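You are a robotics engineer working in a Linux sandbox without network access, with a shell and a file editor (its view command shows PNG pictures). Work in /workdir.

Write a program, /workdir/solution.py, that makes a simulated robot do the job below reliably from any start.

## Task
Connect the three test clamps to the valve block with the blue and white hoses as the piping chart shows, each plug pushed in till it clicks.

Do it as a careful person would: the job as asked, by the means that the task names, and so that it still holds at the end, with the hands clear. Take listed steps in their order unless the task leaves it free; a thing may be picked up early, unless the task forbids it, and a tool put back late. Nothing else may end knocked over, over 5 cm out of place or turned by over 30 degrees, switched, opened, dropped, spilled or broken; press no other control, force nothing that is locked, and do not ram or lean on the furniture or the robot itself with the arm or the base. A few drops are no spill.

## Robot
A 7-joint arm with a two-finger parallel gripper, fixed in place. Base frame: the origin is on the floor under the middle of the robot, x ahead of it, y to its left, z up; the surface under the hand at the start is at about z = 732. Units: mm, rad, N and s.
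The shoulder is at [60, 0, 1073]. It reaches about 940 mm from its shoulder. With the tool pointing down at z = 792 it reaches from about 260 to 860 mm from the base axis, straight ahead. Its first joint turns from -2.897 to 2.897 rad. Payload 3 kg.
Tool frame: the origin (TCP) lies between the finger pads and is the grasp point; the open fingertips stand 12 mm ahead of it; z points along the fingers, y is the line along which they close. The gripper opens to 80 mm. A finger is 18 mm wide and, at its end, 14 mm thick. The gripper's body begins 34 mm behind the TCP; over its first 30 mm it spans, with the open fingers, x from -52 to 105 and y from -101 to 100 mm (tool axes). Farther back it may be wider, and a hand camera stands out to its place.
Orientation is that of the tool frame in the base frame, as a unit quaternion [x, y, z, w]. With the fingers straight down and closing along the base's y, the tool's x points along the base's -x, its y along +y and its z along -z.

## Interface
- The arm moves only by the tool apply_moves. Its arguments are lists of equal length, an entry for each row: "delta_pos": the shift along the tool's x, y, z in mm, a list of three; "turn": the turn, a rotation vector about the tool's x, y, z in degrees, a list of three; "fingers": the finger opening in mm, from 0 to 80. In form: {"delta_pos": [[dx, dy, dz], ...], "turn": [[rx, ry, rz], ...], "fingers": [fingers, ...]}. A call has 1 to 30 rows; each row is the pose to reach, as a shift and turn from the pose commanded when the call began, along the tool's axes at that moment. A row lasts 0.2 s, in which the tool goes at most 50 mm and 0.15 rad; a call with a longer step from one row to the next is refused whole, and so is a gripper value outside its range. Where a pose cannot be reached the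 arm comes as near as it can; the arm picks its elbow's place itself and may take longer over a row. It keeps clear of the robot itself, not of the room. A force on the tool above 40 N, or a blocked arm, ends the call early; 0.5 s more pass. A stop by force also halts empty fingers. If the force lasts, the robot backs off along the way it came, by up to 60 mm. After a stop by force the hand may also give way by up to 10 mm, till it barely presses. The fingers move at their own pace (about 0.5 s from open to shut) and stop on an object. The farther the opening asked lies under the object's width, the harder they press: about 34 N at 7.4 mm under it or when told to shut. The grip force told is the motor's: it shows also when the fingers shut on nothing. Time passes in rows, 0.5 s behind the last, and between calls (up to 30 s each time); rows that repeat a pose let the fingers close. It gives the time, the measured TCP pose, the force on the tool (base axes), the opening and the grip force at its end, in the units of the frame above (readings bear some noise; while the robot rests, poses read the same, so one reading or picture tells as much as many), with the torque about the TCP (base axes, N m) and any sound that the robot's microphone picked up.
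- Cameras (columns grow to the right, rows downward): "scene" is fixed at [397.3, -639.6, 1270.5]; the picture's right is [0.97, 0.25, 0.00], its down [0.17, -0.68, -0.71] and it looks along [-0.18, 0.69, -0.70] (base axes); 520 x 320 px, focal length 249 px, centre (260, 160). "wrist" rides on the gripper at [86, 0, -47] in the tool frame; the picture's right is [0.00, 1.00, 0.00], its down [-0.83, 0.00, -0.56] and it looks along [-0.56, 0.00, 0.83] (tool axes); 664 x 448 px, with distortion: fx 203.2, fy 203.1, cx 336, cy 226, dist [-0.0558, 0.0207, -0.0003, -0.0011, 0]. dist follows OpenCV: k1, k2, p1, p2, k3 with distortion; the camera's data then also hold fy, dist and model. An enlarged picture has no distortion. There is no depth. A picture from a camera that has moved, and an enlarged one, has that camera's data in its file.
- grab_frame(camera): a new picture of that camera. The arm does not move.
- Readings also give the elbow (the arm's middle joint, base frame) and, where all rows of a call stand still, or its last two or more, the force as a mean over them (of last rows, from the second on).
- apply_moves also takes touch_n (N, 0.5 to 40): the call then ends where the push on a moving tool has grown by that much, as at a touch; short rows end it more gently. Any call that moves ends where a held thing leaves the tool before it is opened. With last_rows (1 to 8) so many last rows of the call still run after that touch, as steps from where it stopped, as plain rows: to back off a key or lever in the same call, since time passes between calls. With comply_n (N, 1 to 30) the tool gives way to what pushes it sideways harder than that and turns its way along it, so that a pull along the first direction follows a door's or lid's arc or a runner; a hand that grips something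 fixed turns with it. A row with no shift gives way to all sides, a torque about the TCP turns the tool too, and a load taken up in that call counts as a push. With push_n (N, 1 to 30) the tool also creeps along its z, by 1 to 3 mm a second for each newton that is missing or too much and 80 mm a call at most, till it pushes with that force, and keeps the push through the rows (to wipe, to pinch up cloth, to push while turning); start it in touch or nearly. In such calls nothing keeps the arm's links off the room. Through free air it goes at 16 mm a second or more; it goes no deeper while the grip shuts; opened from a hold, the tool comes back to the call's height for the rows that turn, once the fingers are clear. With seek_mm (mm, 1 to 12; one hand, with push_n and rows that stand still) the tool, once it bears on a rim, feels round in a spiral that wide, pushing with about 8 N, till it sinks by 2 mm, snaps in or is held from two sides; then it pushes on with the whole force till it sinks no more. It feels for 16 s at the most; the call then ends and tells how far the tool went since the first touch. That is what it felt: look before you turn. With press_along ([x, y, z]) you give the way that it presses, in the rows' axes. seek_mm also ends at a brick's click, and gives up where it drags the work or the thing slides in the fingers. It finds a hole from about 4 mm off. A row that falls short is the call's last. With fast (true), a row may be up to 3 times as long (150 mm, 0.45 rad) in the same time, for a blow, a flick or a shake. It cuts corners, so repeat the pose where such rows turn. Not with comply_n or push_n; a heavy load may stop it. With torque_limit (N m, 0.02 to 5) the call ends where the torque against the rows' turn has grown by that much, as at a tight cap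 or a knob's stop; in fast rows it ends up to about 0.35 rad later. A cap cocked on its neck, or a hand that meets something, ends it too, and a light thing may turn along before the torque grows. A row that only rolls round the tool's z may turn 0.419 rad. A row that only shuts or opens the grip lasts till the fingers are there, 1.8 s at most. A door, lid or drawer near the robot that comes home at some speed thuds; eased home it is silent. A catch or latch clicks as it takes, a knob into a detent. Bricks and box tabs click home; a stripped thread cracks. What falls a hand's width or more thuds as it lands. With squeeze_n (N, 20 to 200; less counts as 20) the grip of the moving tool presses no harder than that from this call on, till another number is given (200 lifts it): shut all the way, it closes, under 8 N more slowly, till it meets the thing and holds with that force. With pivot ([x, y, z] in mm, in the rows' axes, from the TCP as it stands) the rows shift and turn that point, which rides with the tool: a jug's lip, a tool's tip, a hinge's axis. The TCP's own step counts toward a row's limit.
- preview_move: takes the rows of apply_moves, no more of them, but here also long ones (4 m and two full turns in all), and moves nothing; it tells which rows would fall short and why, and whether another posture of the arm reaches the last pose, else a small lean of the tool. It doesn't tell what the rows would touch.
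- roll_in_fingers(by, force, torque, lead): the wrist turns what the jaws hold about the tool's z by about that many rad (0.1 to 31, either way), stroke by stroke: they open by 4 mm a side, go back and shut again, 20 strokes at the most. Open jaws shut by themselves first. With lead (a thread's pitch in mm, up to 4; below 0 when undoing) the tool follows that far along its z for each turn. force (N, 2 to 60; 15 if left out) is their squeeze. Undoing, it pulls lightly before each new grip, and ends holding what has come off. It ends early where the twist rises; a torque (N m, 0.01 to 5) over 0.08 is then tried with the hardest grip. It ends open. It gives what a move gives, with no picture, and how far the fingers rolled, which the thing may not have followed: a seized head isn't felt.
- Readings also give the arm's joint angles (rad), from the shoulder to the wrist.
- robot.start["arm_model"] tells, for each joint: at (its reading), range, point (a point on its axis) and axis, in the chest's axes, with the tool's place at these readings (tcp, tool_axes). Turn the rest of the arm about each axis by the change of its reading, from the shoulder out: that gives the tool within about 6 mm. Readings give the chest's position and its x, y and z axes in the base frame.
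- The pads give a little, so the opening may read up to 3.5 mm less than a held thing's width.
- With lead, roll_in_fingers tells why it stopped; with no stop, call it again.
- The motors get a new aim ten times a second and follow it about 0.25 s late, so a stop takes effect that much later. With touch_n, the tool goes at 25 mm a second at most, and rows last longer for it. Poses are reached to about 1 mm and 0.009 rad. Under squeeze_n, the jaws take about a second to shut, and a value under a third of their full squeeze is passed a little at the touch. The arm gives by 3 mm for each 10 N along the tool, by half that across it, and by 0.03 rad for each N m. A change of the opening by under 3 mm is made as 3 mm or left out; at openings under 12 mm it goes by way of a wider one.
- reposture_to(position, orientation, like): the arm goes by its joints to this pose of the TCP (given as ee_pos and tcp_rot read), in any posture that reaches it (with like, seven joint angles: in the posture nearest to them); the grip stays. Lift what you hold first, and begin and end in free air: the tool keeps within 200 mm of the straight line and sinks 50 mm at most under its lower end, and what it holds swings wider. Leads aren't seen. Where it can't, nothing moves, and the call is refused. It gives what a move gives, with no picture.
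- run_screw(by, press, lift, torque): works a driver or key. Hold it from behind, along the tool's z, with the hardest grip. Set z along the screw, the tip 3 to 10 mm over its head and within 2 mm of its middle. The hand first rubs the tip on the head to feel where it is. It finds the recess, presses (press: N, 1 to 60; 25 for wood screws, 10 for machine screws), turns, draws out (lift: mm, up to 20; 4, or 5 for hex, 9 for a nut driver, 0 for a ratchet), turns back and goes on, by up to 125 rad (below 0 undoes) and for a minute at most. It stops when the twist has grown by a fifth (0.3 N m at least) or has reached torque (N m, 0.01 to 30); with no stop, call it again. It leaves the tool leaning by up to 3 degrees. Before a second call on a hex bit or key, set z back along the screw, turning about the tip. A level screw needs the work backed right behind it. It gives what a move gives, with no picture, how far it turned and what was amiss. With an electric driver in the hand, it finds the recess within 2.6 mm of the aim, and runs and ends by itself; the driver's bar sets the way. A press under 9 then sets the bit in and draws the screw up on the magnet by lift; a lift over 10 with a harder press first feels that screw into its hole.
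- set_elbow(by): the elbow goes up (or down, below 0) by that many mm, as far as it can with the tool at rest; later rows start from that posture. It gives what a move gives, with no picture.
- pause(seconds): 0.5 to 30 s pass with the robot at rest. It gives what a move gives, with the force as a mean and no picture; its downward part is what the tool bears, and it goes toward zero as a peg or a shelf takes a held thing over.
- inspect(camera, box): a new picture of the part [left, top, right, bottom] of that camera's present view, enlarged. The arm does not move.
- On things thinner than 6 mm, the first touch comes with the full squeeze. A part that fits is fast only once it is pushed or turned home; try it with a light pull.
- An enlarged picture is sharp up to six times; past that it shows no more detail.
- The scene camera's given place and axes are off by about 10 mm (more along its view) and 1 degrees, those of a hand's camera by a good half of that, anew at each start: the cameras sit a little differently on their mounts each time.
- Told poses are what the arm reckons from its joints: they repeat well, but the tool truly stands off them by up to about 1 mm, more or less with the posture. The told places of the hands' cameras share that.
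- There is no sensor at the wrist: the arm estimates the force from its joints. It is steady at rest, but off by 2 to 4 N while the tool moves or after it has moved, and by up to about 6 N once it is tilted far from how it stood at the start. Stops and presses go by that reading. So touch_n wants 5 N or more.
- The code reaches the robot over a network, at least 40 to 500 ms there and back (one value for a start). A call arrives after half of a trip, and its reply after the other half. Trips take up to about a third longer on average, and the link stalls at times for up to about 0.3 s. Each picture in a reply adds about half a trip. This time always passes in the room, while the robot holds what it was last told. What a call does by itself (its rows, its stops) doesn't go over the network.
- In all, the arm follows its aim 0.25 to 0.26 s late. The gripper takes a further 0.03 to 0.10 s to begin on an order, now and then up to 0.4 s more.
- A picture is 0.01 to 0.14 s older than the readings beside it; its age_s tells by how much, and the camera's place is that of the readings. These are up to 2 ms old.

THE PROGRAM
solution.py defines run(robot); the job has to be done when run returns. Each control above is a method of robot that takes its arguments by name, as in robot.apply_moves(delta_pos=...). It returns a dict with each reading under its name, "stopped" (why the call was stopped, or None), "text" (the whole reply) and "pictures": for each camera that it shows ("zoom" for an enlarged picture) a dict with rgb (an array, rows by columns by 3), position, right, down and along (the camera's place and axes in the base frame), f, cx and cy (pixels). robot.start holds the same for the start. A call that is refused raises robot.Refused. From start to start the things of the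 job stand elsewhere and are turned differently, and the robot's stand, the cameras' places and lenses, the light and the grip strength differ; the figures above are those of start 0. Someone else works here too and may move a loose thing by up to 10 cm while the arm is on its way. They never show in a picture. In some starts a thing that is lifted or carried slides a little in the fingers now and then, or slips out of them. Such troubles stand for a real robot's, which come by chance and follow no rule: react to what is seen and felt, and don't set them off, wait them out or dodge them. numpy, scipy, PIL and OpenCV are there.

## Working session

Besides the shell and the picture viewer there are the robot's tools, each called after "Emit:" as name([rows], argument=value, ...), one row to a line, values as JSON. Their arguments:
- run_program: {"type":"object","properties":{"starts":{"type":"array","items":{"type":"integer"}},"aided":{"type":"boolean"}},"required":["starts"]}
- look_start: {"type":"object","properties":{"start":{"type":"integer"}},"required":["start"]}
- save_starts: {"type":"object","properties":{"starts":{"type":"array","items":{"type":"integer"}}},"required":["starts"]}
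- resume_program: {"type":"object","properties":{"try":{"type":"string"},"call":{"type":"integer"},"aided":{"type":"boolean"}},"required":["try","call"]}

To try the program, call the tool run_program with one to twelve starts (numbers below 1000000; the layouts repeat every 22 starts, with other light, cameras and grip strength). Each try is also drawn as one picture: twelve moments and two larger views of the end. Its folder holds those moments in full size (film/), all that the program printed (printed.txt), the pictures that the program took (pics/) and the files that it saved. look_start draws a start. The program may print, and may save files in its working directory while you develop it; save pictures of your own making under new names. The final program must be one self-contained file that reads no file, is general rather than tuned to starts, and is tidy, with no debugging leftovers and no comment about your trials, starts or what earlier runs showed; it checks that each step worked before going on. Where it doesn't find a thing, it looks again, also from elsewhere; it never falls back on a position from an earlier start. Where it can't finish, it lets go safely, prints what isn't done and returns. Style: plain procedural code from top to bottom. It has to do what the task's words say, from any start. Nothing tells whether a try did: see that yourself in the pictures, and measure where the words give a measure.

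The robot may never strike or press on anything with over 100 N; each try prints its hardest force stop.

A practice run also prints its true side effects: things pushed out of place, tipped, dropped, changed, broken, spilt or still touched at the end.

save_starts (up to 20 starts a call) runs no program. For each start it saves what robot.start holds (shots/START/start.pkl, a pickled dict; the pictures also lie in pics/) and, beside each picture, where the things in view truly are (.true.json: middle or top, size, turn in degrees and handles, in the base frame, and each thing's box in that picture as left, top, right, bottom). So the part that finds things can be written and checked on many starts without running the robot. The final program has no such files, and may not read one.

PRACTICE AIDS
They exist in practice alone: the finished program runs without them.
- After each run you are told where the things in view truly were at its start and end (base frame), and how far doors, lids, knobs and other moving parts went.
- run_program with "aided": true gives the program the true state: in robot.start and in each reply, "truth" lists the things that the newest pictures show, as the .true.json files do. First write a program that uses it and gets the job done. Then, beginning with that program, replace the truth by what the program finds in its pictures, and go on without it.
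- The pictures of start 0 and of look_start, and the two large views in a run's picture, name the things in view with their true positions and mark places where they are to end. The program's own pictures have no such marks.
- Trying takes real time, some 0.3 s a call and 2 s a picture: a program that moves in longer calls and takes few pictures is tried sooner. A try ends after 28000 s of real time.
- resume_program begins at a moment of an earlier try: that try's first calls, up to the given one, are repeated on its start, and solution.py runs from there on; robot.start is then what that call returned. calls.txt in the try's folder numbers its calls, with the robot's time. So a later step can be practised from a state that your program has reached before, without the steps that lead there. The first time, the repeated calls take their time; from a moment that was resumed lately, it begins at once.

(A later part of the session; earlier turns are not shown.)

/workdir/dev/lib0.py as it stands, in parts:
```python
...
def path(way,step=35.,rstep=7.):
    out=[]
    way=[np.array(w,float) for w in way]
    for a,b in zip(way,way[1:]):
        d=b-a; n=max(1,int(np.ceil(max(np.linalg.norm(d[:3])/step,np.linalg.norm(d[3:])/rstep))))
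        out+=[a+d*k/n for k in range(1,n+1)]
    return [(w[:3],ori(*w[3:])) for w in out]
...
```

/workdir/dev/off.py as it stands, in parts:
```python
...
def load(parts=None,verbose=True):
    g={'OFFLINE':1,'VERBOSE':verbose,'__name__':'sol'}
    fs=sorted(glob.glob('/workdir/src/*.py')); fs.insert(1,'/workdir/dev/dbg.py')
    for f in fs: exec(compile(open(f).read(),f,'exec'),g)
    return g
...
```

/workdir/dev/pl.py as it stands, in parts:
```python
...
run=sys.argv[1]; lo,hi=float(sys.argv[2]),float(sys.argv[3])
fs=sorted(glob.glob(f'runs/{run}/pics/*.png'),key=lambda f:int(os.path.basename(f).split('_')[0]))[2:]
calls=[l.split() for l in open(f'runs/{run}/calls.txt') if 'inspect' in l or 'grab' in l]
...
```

```bash
cd /workdir; cat src/g_job.py
```

```text
# ---------------------------------------------------------------- looking round

def begin(robot):
    now.robot, now.opening, now.heard, now.popped, now.tip, now.lean = robot, OPEN, "", False, None, 0.0
    note(robot.start)
    now.pose = pose_of(now.position, now.axes)
    lens = camera_of(robot.start["pictures"]["wrist"])
    lens.told_place, lens.told_axes = (lens.told_place - now.position) @ now.axes, now.axes.T @ lens.told_axes
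    world.lens, world.mount, world.maps = lens, np.zeros(6), {}
    world.lines = []         # (valve port, clamp port, colour) as the chart shows them
    world.plugged = set()    # ports whose plug has clicked in
    world.shunned = []       # places of attempts on the present hose, so that the next one is made elsewhere
    world.loose = []         # plugs of hoses that are not yet taken up
    world.laid = {}          # by anchor port: about where the free plug of its hose was laid down
    world.missed = []        # the colour of each search for a hose that came to nothing
    learn_arm(robot.start)


def view_from(place, yaw, pitch):
    return viewing_pose(placed(world.plate, place), world.plate[3] + yaw, pitch)


def look_from(place, yaw, pitch):
    """Brings the camera to a place high over the plate, or as much nearer to the robot as keeps the elbow bent."""
    poses = [view_from(np.subtract(place, (back, 0, 0)), yaw, pitch - back / 8) for back in range(0, 121, 20)]
    elbows = rehearse([[now.pose, pose] for pose in poses], now.joints)[1][:, -1, 3]
    pose = poses[np.minimum(elbows, 0.9).argmax()]
    if not go(pose, rest=2):
        reposture(pose)


def find_plate():
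    """Finds the test plate roughly by its labels and then exactly by its ports, seen from several sides."""
    for side in (25.0, 0.0, 50.0, -25.0, 75.0, -50.0):
        go(viewing_pose(440 * heading(side) + 1200 * UP, side + 180, 22), rest=1)
        world.plate = frame_from_labels(take_picture(), TABLE_GUESS, CLAMP_LABEL, CLAMP_PITCH)
        if world.plate is None:
            continue
        sightings = []
        for stand in (((30, 0, 360), 180, 50), ((-20, -90, 330), 260, 15),
                      ((-120, 0, 330), 180, 8), ((-20, 90, 330), 100, 15)):
            look_from(*stand)
            view = take_picture(placed(world.plate, corners((-90, 90), (-160, 160), (55,))))
            found = ports_in(view, 22)
            if len(found) > 3:
                sightings.append((view, found))
                misfit = adjust(sightings)
        if len(sightings) > 2 and misfit < 1.0:
            return
    raise Trouble("the test plate was not found")


def read_chart():
    behind_plate = np.r_[corners((120,), (-300, 300), (0,)), corners((400,), (-330, 330), (270,))]
    for stand in (((-20, 0, 380), 180, -25), ((0, 80, 420), 180, -15), ((0, -80, 420), 180, -15)):
        look_from(*stand)
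        view = take_picture(placed(world.plate, behind_plate))
        world.chart = frame_from_labels(view, world.plate[2], on_chart(*CHART_LABEL), CHART_PITCH)
        lines = None if world.chart is None else lines_on_chart(view)
        if lines:
            return lines
    raise Trouble("the chart could not be read")


def survey(side, attempt):
    """Maps the table on one side of the plate (1 is left) and finds the plugs on it with their hoses."""
    x, y = ((30, 270), (90, 330), (-30, 200))[attempt % 3]
    look_down_from(x, side * y, 480)
    view = take_picture(placed(world.plate, corners((-220, 340), (side * 50, side * 660), (0,))))
    redness, warmth = (np.log((view.rgb[..., 0] + 6.0) / (view.rgb[..., k] + 6.0)) for k in (1, 2))
    table = (warmth > 0.2) & (warmth < 0.9)
    world.table_redness, world.table_warmth = np.median(redness[table]), np.median(warmth[table])
    maps = world.maps[side] = colour_maps(view, placed(world.plate, (60, side * 350, PLUG_RADIUS)), (820, 820), 1.0)
    plugs = [plug for plug in plugs_in(maps) if room_at(back_from_tip(plug, HEXAGON) + 20 * UP) > 15]
    for plug in plugs:
        plug.line, plug.mate = trace_hose(maps, plug, plugs)
    maps.side, maps.plugs = side, [plug for plug in plugs if len(plug.line) > 12]
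    for plug in maps.plugs:
        plug.covered = first_cover(maps, plug)
    for p in maps.plugs: log("  plug", p.colour, seen_from(world.plate, p.tip), "yaw %.0f score %.1f len %d" % (wrap(p.yaw - world.plate[3]), p.score, 5 * len(p.line)), p.mate is not None, p.covered)  #DBG
    return maps


def views_from_above(*more):
    for x, y in ((0, 90), (-40, 0), (0, -90), *more):
        look_down_from(x, y, 400)
        yield take_picture(placed(world.plate, corners((-100, 100), (-170, 170), (55,))))


def side_of(place):
    return 1 if seen_from(world.plate, place)[1] > 0 else -1


# ---------------------------------------------------------------- taking a plug

def clutter(maps, poses, opening, plug=None):
    """For many poses: the share of the fingertips with something under it, plus 1 where the hand meets another plug."""
    poses = np.asarray(poses, float)
    across = np.outer((-1, 1), opening / 2 + np.array([-3, 2, 8, 14])).ravel()
    tips = np.r_[corners((-9, -4, 2, 9), across, (12,)), corners((-9,), across, (4,))]
    hand = poses[:, None, :3] + np.r_[tips, hand_points(opening)] @ axes_of(poses).swapaxes(1, 2)
    others = [back_from_tip(other, np.arange(5.0, COLLAR, 5.0)) for other in maps.plugs if other is not plug]
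    gaps = KDTree(np.vstack(others + [np.zeros((1, 3))])).query(hand)[0].min(1)
    return value_at(maps, "thing", hand[:, :len(tips)]).mean(1) + ramp(gaps, 15, 9)


def choose_grip(maps, plugs):
    """The plug that is easiest to take, how askew to take it, and the way to just before it; or None."""
    rated = []
    for plug in plugs:
        for skew in (0, -14, 14, -28, 28):
            pose, opening = grip_pose(plug, skew), OPEN + abs(skew) / 2.5
            room = hand_room([pose, shifted(pose, 25 * UP)], opening).min()
            crowd = clutter(maps, [pose], opening, plug)[0]
            log("  rate", seen_from(world.plate, plug.tip), skew, "room %.1f clutter %.2f" % (room, crowd), failures_at(plug.tip))  #DBG
            if room > 5 and crowd < 0.5 and failures_at(plug.tip) < 2:
                doubts = (plug.mate is None) + ramp(room, 15, 5) + 3 * ramp(plug.covered, 600, 0) + abs(skew) / 15
                doubts += 2 * failures_at(plug.tip) - 4 * on_plate(plug.line).any()
                rated.append((10 * crowd + doubts - plug.score / 2, plug, skew))
    for _, plug, skew in sorted(rated, key=lambda entry: entry[0])[:6]:
        pose = grip_pose(plug, skew)
        way = best_way([way + [pose] for way in ways_to(before(pose, 55.0))], OPEN)
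        if way:
            return plug, skew, way[:-1]
    return None


def look_closely(plug):
    """The plug as a picture from near by shows it, or None if it is not there."""
    middle = back_from_tip(plug, 28.0)
    maps = colour_maps(take_picture(middle + corners((-55, 55), (-55, 55), (0,))), middle, (130, 130), 3.0)
    alike = [p for p in plugs_in(maps) if p.colour == plug.colour and abs(wrap(p.yaw - plug.yaw)) < 40]
    gaps = [np.linalg.norm(back_from_tip(p, 28.0) - middle) for p in alike]
    if min(gaps, default=99) > 25:
        return None
    found = alike[np.argmin(gaps)]
    log("close", found.tip - plug.tip, found.yaw - plug.yaw, found.score)  #DBG
    return fit_plug(maps, found.tip, found.yaw, ((0.6, 2.0), (0.2, 0.7)))


def expect_plug(high):
    """Notes where the tip of a plug should be that is gripped so many mm too high."""
    now.seat, now.lean = -GRIP_ABOVE - 0.8 * high, 0.0
    now.tip = np.array([GRIP_BACK, 0, now.seat]) @ PLUG_AXES


def take_plug(plug, skew, way):
    """Takes a plug by its barrel. The hand may push its hose and so move it, hence the repeated looks."""
    now.opening = OPEN + abs(skew) / 2.5
    world.shunned.append(plug.tip)
    if not go(*way, rest=1):
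        raise Trouble("the hand met something on its way to a plug")
    for _ in range(3):
        seen, plug = plug, look_closely(plug)
        if plug is None or hand_room([grip_pose(plug, skew)], now.opening)[0] < 0:
            raise Trouble("the plug is not where it was seen")
        pose = grip_pose(plug, skew)
        if np.linalg.norm(pose[:3] - grip_pose(seen, skew)[:3]) < 5 and abs(wrap(plug.yaw - seen.yaw)) < 10:
            break
        go(before(pose, 35.0), rest=1)
    go(shifted(pose, 20 * UP))
    settle()
    go(pose, step=7.0, touch_n=12)
    if now.position[2] > pose[2] + 9:
        raise Trouble("the fingers met something beside the plug")
    slide = (grip_pose(look_closely(plug) or plug, skew)[:3] - now.position) @ heading(plug.yaw)
    log("slide %.1f" % slide)  #DBG
    if 2 < abs(slide) < 15:
        go(shifted(now.pose, slide * heading(plug.yaw)), step=5.0, rest=1)
    set_fingers(0.0)
    if now.width < 12:
        raise Trouble("the fingers did not close on a plug")
    high = now.position[2] - pose[2]
    expect_plug(high)
    log("took high %.1f width %.1f" % (high, now.width))  #DBG
    if not go(shifted(now.pose, 55 * UP), step=20.0):
        raise Trouble("the plug slipped out")
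    if high > 4.5 or now.width > 18.5 or not plug_sits_well(False):
        raise Trouble("the plug was taken badly")


def plug_sits_well(upright, trust=0.23):
    """Measures where the held plug's tip is and how the plug leans; tells whether it can be plugged in like that."""
    view = take_picture(from_tool(now.tip + corners((-22, 18), (-24, 24), (-22, 18))))
    tip, clearness = tip_in(view, now.tip)
    lean = lean_in(view, tip)
    lean = 0.0 if lean is None else lean + (0 if upright else 6)
    out, aside, nearer = PLUG_AXES @ tip
    log("held %.1f %.1f %.1f (%.1f) lean %.1f clear %.2f width %.1f" % (out, aside, nearer, PLUG_AXES[2] @ now.tip, lean, clearness, now.width))  #DBG
    if clearness < 0.4 or not -7 < out - GRIP_BACK < (9 if upright else 5) or not -18 < lean < (16 if upright else 11):
        return False
    # The camera judges distance only roughly, so that is weighed against how the plug was taken and how it leans.
    doubtful = np.clip(nearer - now.seat, -9, 5)
    nearer = nearer - doubtful + trust * (doubtful + np.clip(lean, -7, 7)) if upright else now.seat
    now.tip = np.array([out, aside, nearer]) @ PLUG_AXES
    now.lean = np.sign(lean) * max(abs(lean) - 2, 0)
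    return True


def clear_spot(near, anchor):
    """A grip pose near a place, where a plug would lie on bare table with room for the hand, in its hose's reach."""
    maps = world.maps[side_of(near) if anchor is None else world.side]
    maps.taken = np.maximum(maps.thing, ~maps.shown)
    maps.busy = cv2.blur(maps.taken, (70, 70))
    grid = corners(np.arange(-130, 191, 10), maps.side * np.arange(260, 521, 10), (PLUG_RADIUS + GRIP_ABOVE,))
    spots = placed(world.plate, grid)
    out = spots if anchor is None else spots - placed(world.plate, PORTS[anchor])
    poses = np.column_stack([spots, azimuth(out), np.tile((TILT, 0), (len(spots), 1))])
    along, across, _ = corners(np.arange(-20, 46, 5), np.arange(-12, 13, 4), (0,)).T[..., None]
    beds = spots[:, None] + along * heading(poses[:, 3])[:, None] + across * heading(poses[:, 3] + 90)[:, None]
    costs = 15 * value_at(maps, "taken", beds).mean(1) + 6 * value_at(maps, "busy", spots)
    costs += 8 * clutter(maps, poses, OPEN)
    costs += np.linalg.norm(spots - near, axis=1) / 500 + 3 * ramp(hand_room(poses, OPEN), 30, 5)
    costs += 2 * np.array([failures_at(spot + GRIP_BACK * heading(yaw)) for spot, yaw in zip(spots, poses[:, 3])])
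    costs += 3 * ramp(np.linalg.norm(spots[:, :2], axis=1), 760, 880)
    if anchor is None:
        costs += 3 * ramp(room_at(spots - 200 * heading(poses[:, 3])), 70, 0) + 3 * ramp(grid[:, 0], 30, -60)
    else:
        costs += 8 * ramp(np.abs(np.linalg.norm(out[:, :2], axis=1) - 280), 35, 80)
    log("spot", seen_from(world.plate, spots[costs.argmin()]), costs.min())  #DBG
    return poses[costs.argmin()]


def laying_out(pose, yaw):
    """Poses that lower a hanging hose to the table along a yaw, so that it lies open, and end just over a pose."""
    return [np.r_[in_reach(pose[:3] + height * UP - back * heading(yaw)), pose[3:]]
            for back, height in ((170, 360), (150, 220), (0, 20))]


def pinch_pose(place, yaw):
    """The pose that pinches something from above, with the fingers pointing outwards where the arm is stretched."""
    lean = 25 * ramp(stretch(np.r_[place, yaw, 0, 0]), 750, 800) * np.cos(np.radians(yaw - azimuth(place)))
    return np.r_[place, yaw, max(lean, -15.0), 0]


def set_aside(pinches, costs, hose_yaws, side, anchor, high):
    """Pinches a hose in the best of some poses and sets it down where there is room; tells whether there was a way."""
    costs = costs + 20 * ramp(hand_room(pinches, WIDE), 5, 2) + 20 * ramp(stretch(np.array(pinches)), 775, 810)
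    spot = clear_spot(placed(world.plate, (40, side * 350, 0)), anchor)
    for k in np.argsort(costs)[:10]:
        pinch, lift = pinches[k], (70 if anchor is None else 35) * UP
        goal = np.r_[spot[:2], min(pinch[2] + 4, spot[2] + 4), pinch[3] + wrap(spot[3] - hose_yaws[k]), pinch[4:]]
        carry = [shifted(pinch, lift), shifted(goal, lift), shifted(goal, 20 * UP)]
        if high:
            carry = [np.r_[in_reach(over(pinch, 360.0)), pinch[3:]], *laying_out(goal, spot[3])]
        way = best_way([way + [pinch, *carry] for way in ways_to(shifted(pinch, 25 * UP))], WIDE)
        if way:
            break
    else:
        return False
    log("aside", seen_from(world.plate, pinch[:3]), pinch[3] - world.plate[3], pinch[4], costs[k], "to", seen_from(world.plate, goal[:3]), high)  #DBG
    world.shunned.append(pinch[:3])
    now.opening, among_hoses = WIDE, on_plate(pinch[:3])
    if not go(*way[:-len(carry) - 1], rest=1):
        raise Trouble("the hand met something on its way to a hose")
    down = go(shifted(pinch, -5 * among_hoses * UP), step=4.0, touch_n=12 if among_hoses else 7)
    if not down or now.position[2] < world.plate[2] + 13.5:
        go(np.r_[now.pose[:2], now.position[2] + 1.5, now.pose[3:]])
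    set_fingers(0.0)
    if now.width < 2:
        raise Trouble("the fingers did not close on a hose")
    if not go(*carry, step=25.0, rest=1, **({"touch_n": 16} if anchor or among_hoses else {})):
        if anchor is None or room_at(over(now.position, 20.0)) < 40:
            raise Trouble("the hose could not be moved aside")
        goal = np.r_[now.pose[:2] + 15 * unit(pinch[:2] - now.pose[:2]), goal[2], now.pose[3:]]
    go(goal, step=7.0, touch_n=7)
    world.laid = {anchor: goal[:3] + GRIP_BACK * heading(spot[3])}
    set_fingers(COLLAR + 10)    # so wide that the plug cannot jam crosswise
    rise(265.0)
    return True


def move_aside(maps, plugs, anchor, high):
    """Moves a hose whose plugs cannot be taken as they lie; tells whether there was a way to do that."""
    poses, costs, hose_yaws = [], [], []
    skews, backwards = np.array([0, -20, 20, -40, 40] * 2), np.repeat((0, 1), 5)
< truncated lines 279-437 >
...l(now.tip)}
    back_off(25.0)


def back_off(length):
    """Opens the fingers, draws them back and lifts the hand clear of the hoses."""
    now.tip = None
    open_fingers()
    rise(265.0, shifted(now.pose, -length * now.axes[:, 2]))


# ---------------------------------------------------------------- carrying and plugging in

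def best_trail(port, yaw):
    """The heading along which to trail a hose from a port, and a cost for how badly its free plug would then lie.

    The hose leaves the hand on the side away from the camera, and only then bends towards the heading."""
    place = over(placed(world.plate, PORTS[port]), PLUG_RADIUS)
    side, start = side_of(place), place - 70 * heading(yaw)
    angles = world.plate[3] + side * np.arange(55.0, 121.0, 5.0)
    others = np.vstack([np.r_[plug.line, [plug.tip]] for plug in world.loose] + [np.zeros((1, 3))])
    costs = []
    for angle in angles:
        spare = max(0, (place - start) @ heading(angle))
        plugs = [SimpleNamespace(tip=start + (reach + spare) * heading(angle), yaw=angle + side * bend)
                 for reach in (205, 245) for bend in (0, 30)]
        gaps = [np.linalg.norm(others - back_from_tip(plug, GRIP_BACK), axis=1).min() for plug in plugs]
        rooms = hand_room([grip_pose(plug) for plug in plugs], OPEN)
        x, y, _ = seen_from(world.plate, plugs[-1].tip)
        near_edge = ramp(x, -100, -180) + 2 * ramp(abs(y), 340, 200)
        crowded = np.mean(ramp(np.array(gaps), 55, 15) + 3 * ramp(rooms, 25, 0))
        costs.append(crowded + near_edge + abs(angle - angles.mean()) / 150
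                     + ramp(abs(wrap(yaw + 180 - angle)), 60, 150) * 2 + failures_at(place + 280 * heading(angle)))
    return angles[np.argmin(costs)], 3 * min(costs)


def carry_first(ports):
    """Lifts a hose by the held plug, lays its other end on the table and brings the plug over one of some ports.

    Gives that port, and a pose on the way to it in which no other hose hides the plug."""
    ways, costs, goals = [], [], []
    for port in ports:
        for yaw, cost in roomy_yaws(port):
            trail, trail_cost = best_trail(port, yaw)
            goal = plugging_pose(port, yaw, NOSE)
            # A hose that has to bend round the hand is drawn in less when the hand comes in low.
            low = np.interp(abs(wrap(yaw + 180 - trail)), (50, 80), (200, PORTS[port][2] + 56))
            laying = [np.r_[in_reach(over(goal[:3] + out * heading(trail), height)), goal[3:]]
                      for out, height in ((290, 420), (290, 320), (140, low + 45), (0, low))]
            places = [in_reach(over(now.pose, 420.0))]
            if side_of(now.position) != side_of(laying[0][:3]):
                places += [in_reach(placed(world.plate, (-30, y * side_of(now.position), 600))) for y in (180, 0, -260)]
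            found = [way + laying[1:] + [goal] for way in swings(now.pose, *places, end=laying[0])]
            ways += found
            costs += [cost + trail_cost] * len(found)
            goals += [(port, trail)] * len(found)
    way = best_way(ways, now.width, np.array(costs))
    if not way:
        raise Trouble("there is no way to port " + ports[0])
    port, trail = goals[[other is way for other in ways].index(True)]
    place = placed(world.plate, PORTS[port])
    world.laid = {port: place - 70 * heading(way[-1][3]) + 210 * heading(trail)}
    world.trail = place + 280 * heading(trail)
    log("first", way[-1][3] - world.plate[3], "trail", trail - world.plate[3], port)  #DBG
    if not (go(*way[:-4], step=35.0, rest=2) and go(*way[-4:-1], step=25.0)):
        raise Trouble("the plug was held up or lost on its way")
    return port, way[-3]


def carry_second(port, anchor):
    """Brings the held plug high over a port while its hose hangs from the anchor port. Gives what carry_first gives."""
    ways, costs = [], []
    for yaw, cost in roomy_yaws(port):
        goal = plugging_pose(port, yaw, NOSE)
        found, windings = tethered_ways(anchor, np.r_[over(goal, 235.0), goal[3:]])
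        ways, costs = ways + [way + [goal] for way in found], np.r_[costs, cost + windings]
    way = best_way(ways, now.width, costs)
    if not way:
        raise Trouble("there is no way to port " + port)
    log("second", way[-1][3] - world.plate[3], "extra %.1f" % costs[[w is way for w in ways].index(True)])  #DBG
    if not go(*way[:-1], step=30.0, touch_n=19):
        raise Trouble("the plug was held up or lost on its way")
    return port, shifted(way[-2], 55 * UP)


def depth_in(port):
    return (placed(world.plate, PORTS[port]) - from_tool(now.tip))[2]


def feel_for_hole(reach):
    note(now.robot.apply_moves(delta_pos=[[0, 0, 0]] * 2, turn=[[0, 0, 0]] * 2, fingers=[0.0] * 2,
                               push_n=12, press_along=(-UP @ now.axes).tolist(), seek_mm=reach))
    reply = now.reply  #DBG
    log("seek", reply["clock"], now.position - now.pose[:3], now.force, reply["text"].replace("\n", " | ").split("z of")[-1][:330])  #DBG
    count_from_here()


def tilt_to_spare(port, yaw):
    """By how many degrees the hand may sink backwards while the plug goes in."""
    tilts = np.arange(0, 12.5, 0.5)
    room = hand_room([plugging_pose(port, yaw, NOSE + 2, now.lean - tilt) for tilt in tilts], 15.0)
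    return 0.5 * np.count_nonzero(np.minimum.accumulate(room)[1:] > 1)


def way_down(port, yaw, back):
    """Poses that lower the held plug behind a port and then bring it forward, under hoses that arch over it."""
    hover = plugging_pose(port, yaw, -6.0)
    for above in (8, 20, 35, 50, 70):
        low = shifted(hover, back * heading(yaw) + above * UP)
        way = [np.r_[low[:2], max(now.pose[2], low[2]), low[3:]], low, hover]
        if hand_room(steps_along(way, 10.0), 15.0).min() > 1:
            break
    return way


def wipe(port, yaw, across):
    """Draws the held plug's tip to and fro just over a port, which pushes off a hose that has sunk onto it."""
    middle = plugging_pose(port, yaw, -2.5)
    outward = np.sign(PORTS[port][0]) * heading(world.plate[3] + across)
    ends = [shifted(middle, reach * outward) for reach in (20, -22)]
    go(middle, step=4.0, touch_n=7)
    for end in ends:
        if hand_room([end], 15.0)[0] > 1:
            go(end, step=6.0, touch_n=7)
    return go(plugging_pose(port, yaw, -6.0), step=10.0, rest=2)


def push_home(port, yaw, free):
    """Pushes the plug on till it clicks, rocking it and easing it sideways to where nothing binds it."""
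    offset, aim = (now.position - plugging_pose(port, yaw, 0.0)[:3]) * (1, 1, 0), 15.5
    lowest = now.lean - tilt_to_spare(port, yaw)
    for rock in (0, 0, 4, 4, 7):
        for angle in (0, rock, max(-rock, lowest), 0) if rock else (0,):
            if not go(shifted(plugging_pose(port, yaw, aim, angle), offset), step=4.0, turn=2.0, rest=2 * (angle == 0)):
                return
            if clicked():
                log("depth %.1f" % depth_in(port), (now.force - free).round(), "at rock", angle, now.heard)  #DBG
                go(shifted(plugging_pose(port, yaw, depth_in(port) + 5.0, angle), offset))
                return
        push = now.force - free
        log("depth %.1f" % depth_in(port), push.round(), "rock", rock, "torque", np.array(now.reply["ft_torque"]) @ heading(yaw + 90))  #DBG
        if depth_in(port) > 13.5:
            return
        offset[:2] += np.clip(push[:2] / 3.5, -2, 2)
        aim += np.clip((25 - push[2]) / 2.5, -1.5, 3.0)


def clicked():
    return "snap" in now.heard or "click" in now.heard


def plug_in(port, aloft):
    """Finds the port's hole with the held plug, pushes the plug in till it clicks and lets go of it."""
    yaw = now.pose[3]
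    world.shunned.append(approach_mark(port, yaw))
    approaches = [(0.0, 3.5, None), (55.0, 5.0, 0), (85.0, 6.0, 90)]    # the later ones get past hoses over the port
    for trust in (0.23, 0.35, 0.3):
        back, reach, across = approaches[0]
        if not plug_sits_well(True, trust):
            pose = now.pose
            if not (go(aloft, step=10.0, touch_n=15) and plug_sits_well(True, trust) and go(pose, step=25.0)):
                raise Trouble("the plug does not sit well in the fingers")
        if now.lean > tilt_to_spare(port, yaw) + 3:
            raise Trouble("the plug has shifted in the fingers")
        now.lean, now.heard = min(now.lean, tilt_to_spare(port, yaw)), ""
        down = go(*way_down(port, yaw, back), step=20.0, rest=2, **({"touch_n": 20} if back else {}))
        if not (down and (across is None or wipe(port, yaw, across))):
            raise Trouble("the plug was held up or lost over port " + port)
        settle()
        free = now.force
        go(plugging_pose(port, yaw, 8.0), step=4.0, touch_n=7)
        if depth_in(port) < -1.5:    # other hoses bear up the hand
            free = now.force
            go(plugging_pose(port, yaw, 8.0), step=4.0, touch_n=8)
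        log("depth %.1f" % depth_in(port))  #DBG
        if -5.0 < depth_in(port) < 2.5:
            feel_for_hole(reach)
            log("depth %.1f" % depth_in(port), "moved", (now.position - plugging_pose(port, yaw, 7.0)[:3]) @ np.c_[heading(yaw), heading(yaw + 90)])  #DBG
        if 2.5 <= depth_in(port) < 12.0:
            push_home(port, yaw, free)
        elif depth_in(port) < 2.5:
            approaches.pop(0)
        go(np.r_[now.position, now.pose[3:]])
        if clicked():
            break
        if now.width < 8:
            raise Trouble("the plug slipped out over port " + port)
        rise(150.0)
    else:
        raise Trouble("the plug did not click into port " + port)
    world.plugged.add(port)
    back_off(75.0)


# ---------------------------------------------------------------- the job

def fit_next_plug(valve, clamp, colour):
    """Fits one plug of a line's hose: an outer one first, as its hose then reaches out to bare table."""
    outer, inner = sorted((valve, clamp), key=lambda port: -abs(PORTS[port][1]))
    anchor = next((port for port in (outer, inner) if port in world.plugged), None)
    world.side = int(np.sign(PORTS[outer][1]))
    log("=====", outer, inner, colour, anchor)  #DBG
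    try:
        if anchor is None:
            take_loose_hose(colour)
        elif not take_free_end(colour, anchor):
            world.shunned.append(world.trail)
            unplug(anchor)
            anchor = None
        if anchor is None:
            plug_in(*carry_first([outer, inner] if PORTS[inner][1] / PORTS[outer][1] > 0.5 else [outer]))
        else:
            plug_in(*carry_second(inner if anchor == outer else outer, anchor))
            world.shunned = []
    except (Trouble, now.robot.Refused) as trouble:
        print(f"{valve} to {clamp}: {trouble}; trying again")
        log("TROUBLE", trouble)  #DBG
        let_go(anchor if anchor in world.plugged else None)


def check_ports():
    """Looks at the ports from above and strikes off those whose plug has come out."""
    now.popped = False
    for view in views_from_above():
        for port in [port for port in world.plugged if shows_hole(view, port)]:
            world.plugged.remove(port)
            world.laid = {}
    log("check", sorted(set(PORTS) - world.plugged))  #DBG


def raised_plugs():
    """Looks at the ports from low down for plugs that are not home; gives how much of each one's nose shows."""
    shown = dict.fromkeys(PORTS, 0.0)
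    for side in (1, -1):
        look_down_from(30, side * 270, 480)
        for x, yaw in ((-140, 155), (5, 136)):
            way = best_way(ways_to(view_from((x, side * 340, 165), side * yaw, -18), 150.0), now.opening)
            if not (way and go(*way, step=30.0, rest=2)):
                continue
            for row in (VALVE_PORTS, CLAMP_PORTS):
                near = [port for port in row if side * row[port][1] > 0]
                around = [row[port] + corners((-15, 15), (0,), (-10, 30)) for port in near]
                view = take_picture(placed(world.plate, np.vstack(around)))
                log("noses", {port: round(float(nose_shown(view, port)), 2) for port in near})  #DBG
                shown.update({port: max(shown[port], nose_shown(view, port)) for port in near})
        rise(265.0)
    return {port: length for port, length in shown.items() if length > 0.3 and port in world.plugged}


def refit(port, shown, anew):
    """Pushes in a plug that stands in its port without being home, or draws it out and plugs it in anew."""
    line = next(line[:2] for line in world.lines if port in line)
    world.side, world.loose = int(np.sign(PORTS[line[0]][1] + PORTS[line[1]][1])), []
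    depth = max(NOSE - shown - 1.5, 4.0)
    try:
        if anew:
            draw_out(port, depth)
            plug_in(port, shifted(now.pose, 170 * UP))
        else:
            grip_in_port(port, depth)
            expect_plug(0.0)
            push_home(port, now.pose[3], now.force)
            go(np.r_[now.position, now.pose[3:]])
            back_off(75.0)
    except (Trouble, now.robot.Refused) as trouble:
        print(f"{line[0]} to {line[1]}: {trouble}; trying again")
        log("TROUBLE", trouble)  #DBG
        let_go(line[port == line[0]])


def lines_left():
    """The lines that are not connected, those that are half done first."""
    lines = [line for line in world.lines if not set(line[:2]) <= world.plugged]
    return sorted(lines, key=lambda line: world.plugged.isdisjoint(line[:2]))


def next_line():
    """The line to work on, or None. A colour is given up when its hoses have been looked for in vain several times."""
    return next((line for line in lines_left() if world.missed.count(line[2]) < 4), None)


def report(*faults):
    faults = [f"{valve} to {clamp} is not connected" for valve, clamp, _ in lines_left()] + list(faults)
    print("Not done: " + "; ".join(faults) if faults else "All six hoses are connected.")


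def run(robot):
    begin(robot)
    try:
        find_plate()
        world.lines = read_chart()
    except (Trouble, robot.Refused) as trouble:
        print("No hose is connected:", trouble)
        return
    refitted = []
    for _ in range(60):
        try:
            if now.popped:
                check_ports()
            if next_line():
                fit_next_plug(*next_line())
                continue
            raised = raised_plugs()
            check_ports()
            port = min(raised, key=refitted.count, default=None)
            if next_line():
                continue
            if port is None or refitted.count(port) > 2:
                return report(*(f"the plug in {name} is not home" for name in raised))
            refitted.append(port)
            refit(port, raised[port], refitted.count(port) > 1 and raised[port] > 1)
        except (Trouble, robot.Refused) as trouble:
            print(trouble)
            log("TROUBLE2", trouble)  #DBG
            now.tip = None
            open_fingers()
    go(np.r_[over(now.pose, 300.0), now.pose[3:]], step=10.0, touch_n=15)
    report("the last look at the ports is missing")
```

```bash
cd /workdir; cat > dev/lowviews.py <<'E'
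import glob,os,sys,json,cv2,numpy as np
out=sys.argv[1]; rows=[]
for run in sys.argv[2:]:
    fs=sorted(glob.glob(f'runs/{run}/pics/*.png'),key=lambda f:int(os.path.basename(f).split('_')[0]))
    low=[f for f in fs if 875<json.load(open(f[:-3]+'json'))['position'][2]<895][-8:]
    ims=[]
    for f in low:
        im=cv2.imread(f); s=min(480/im.shape[1],230/im.shape[0])
        im=cv2.resize(im,None,fx=s,fy=s,interpolation=cv2.INTER_AREA)
        t=np.zeros((230,480,3),np.uint8); t[:im.shape[0],:im.shape[1]]=im
        cv2.putText(t,run[-4:]+' '+os.path.basename(f)[:3],(3,14),0,.5,(0,255,255),1); ims.append(t)
    rows+= [np.hstack(ims[:4]),np.hstack(ims[4:])]
cv2.imwrite(out,np.vstack(rows))
E
python3 dev/lowviews.py /tmp/low1.png 064_start1760 064_start1762 064_start1763
python3 dev/lowviews.py /tmp/low2.png 064_start1764 064_start1765 064_start1767
python3 dev/lowviews.py /tmp/low3.png 064_start1770 064_start1772 064_start1773
python3 dev/lowviews.py /tmp/low4.png 064_start1774 064_start1781 064_start1769
```

```text
(no output)
```

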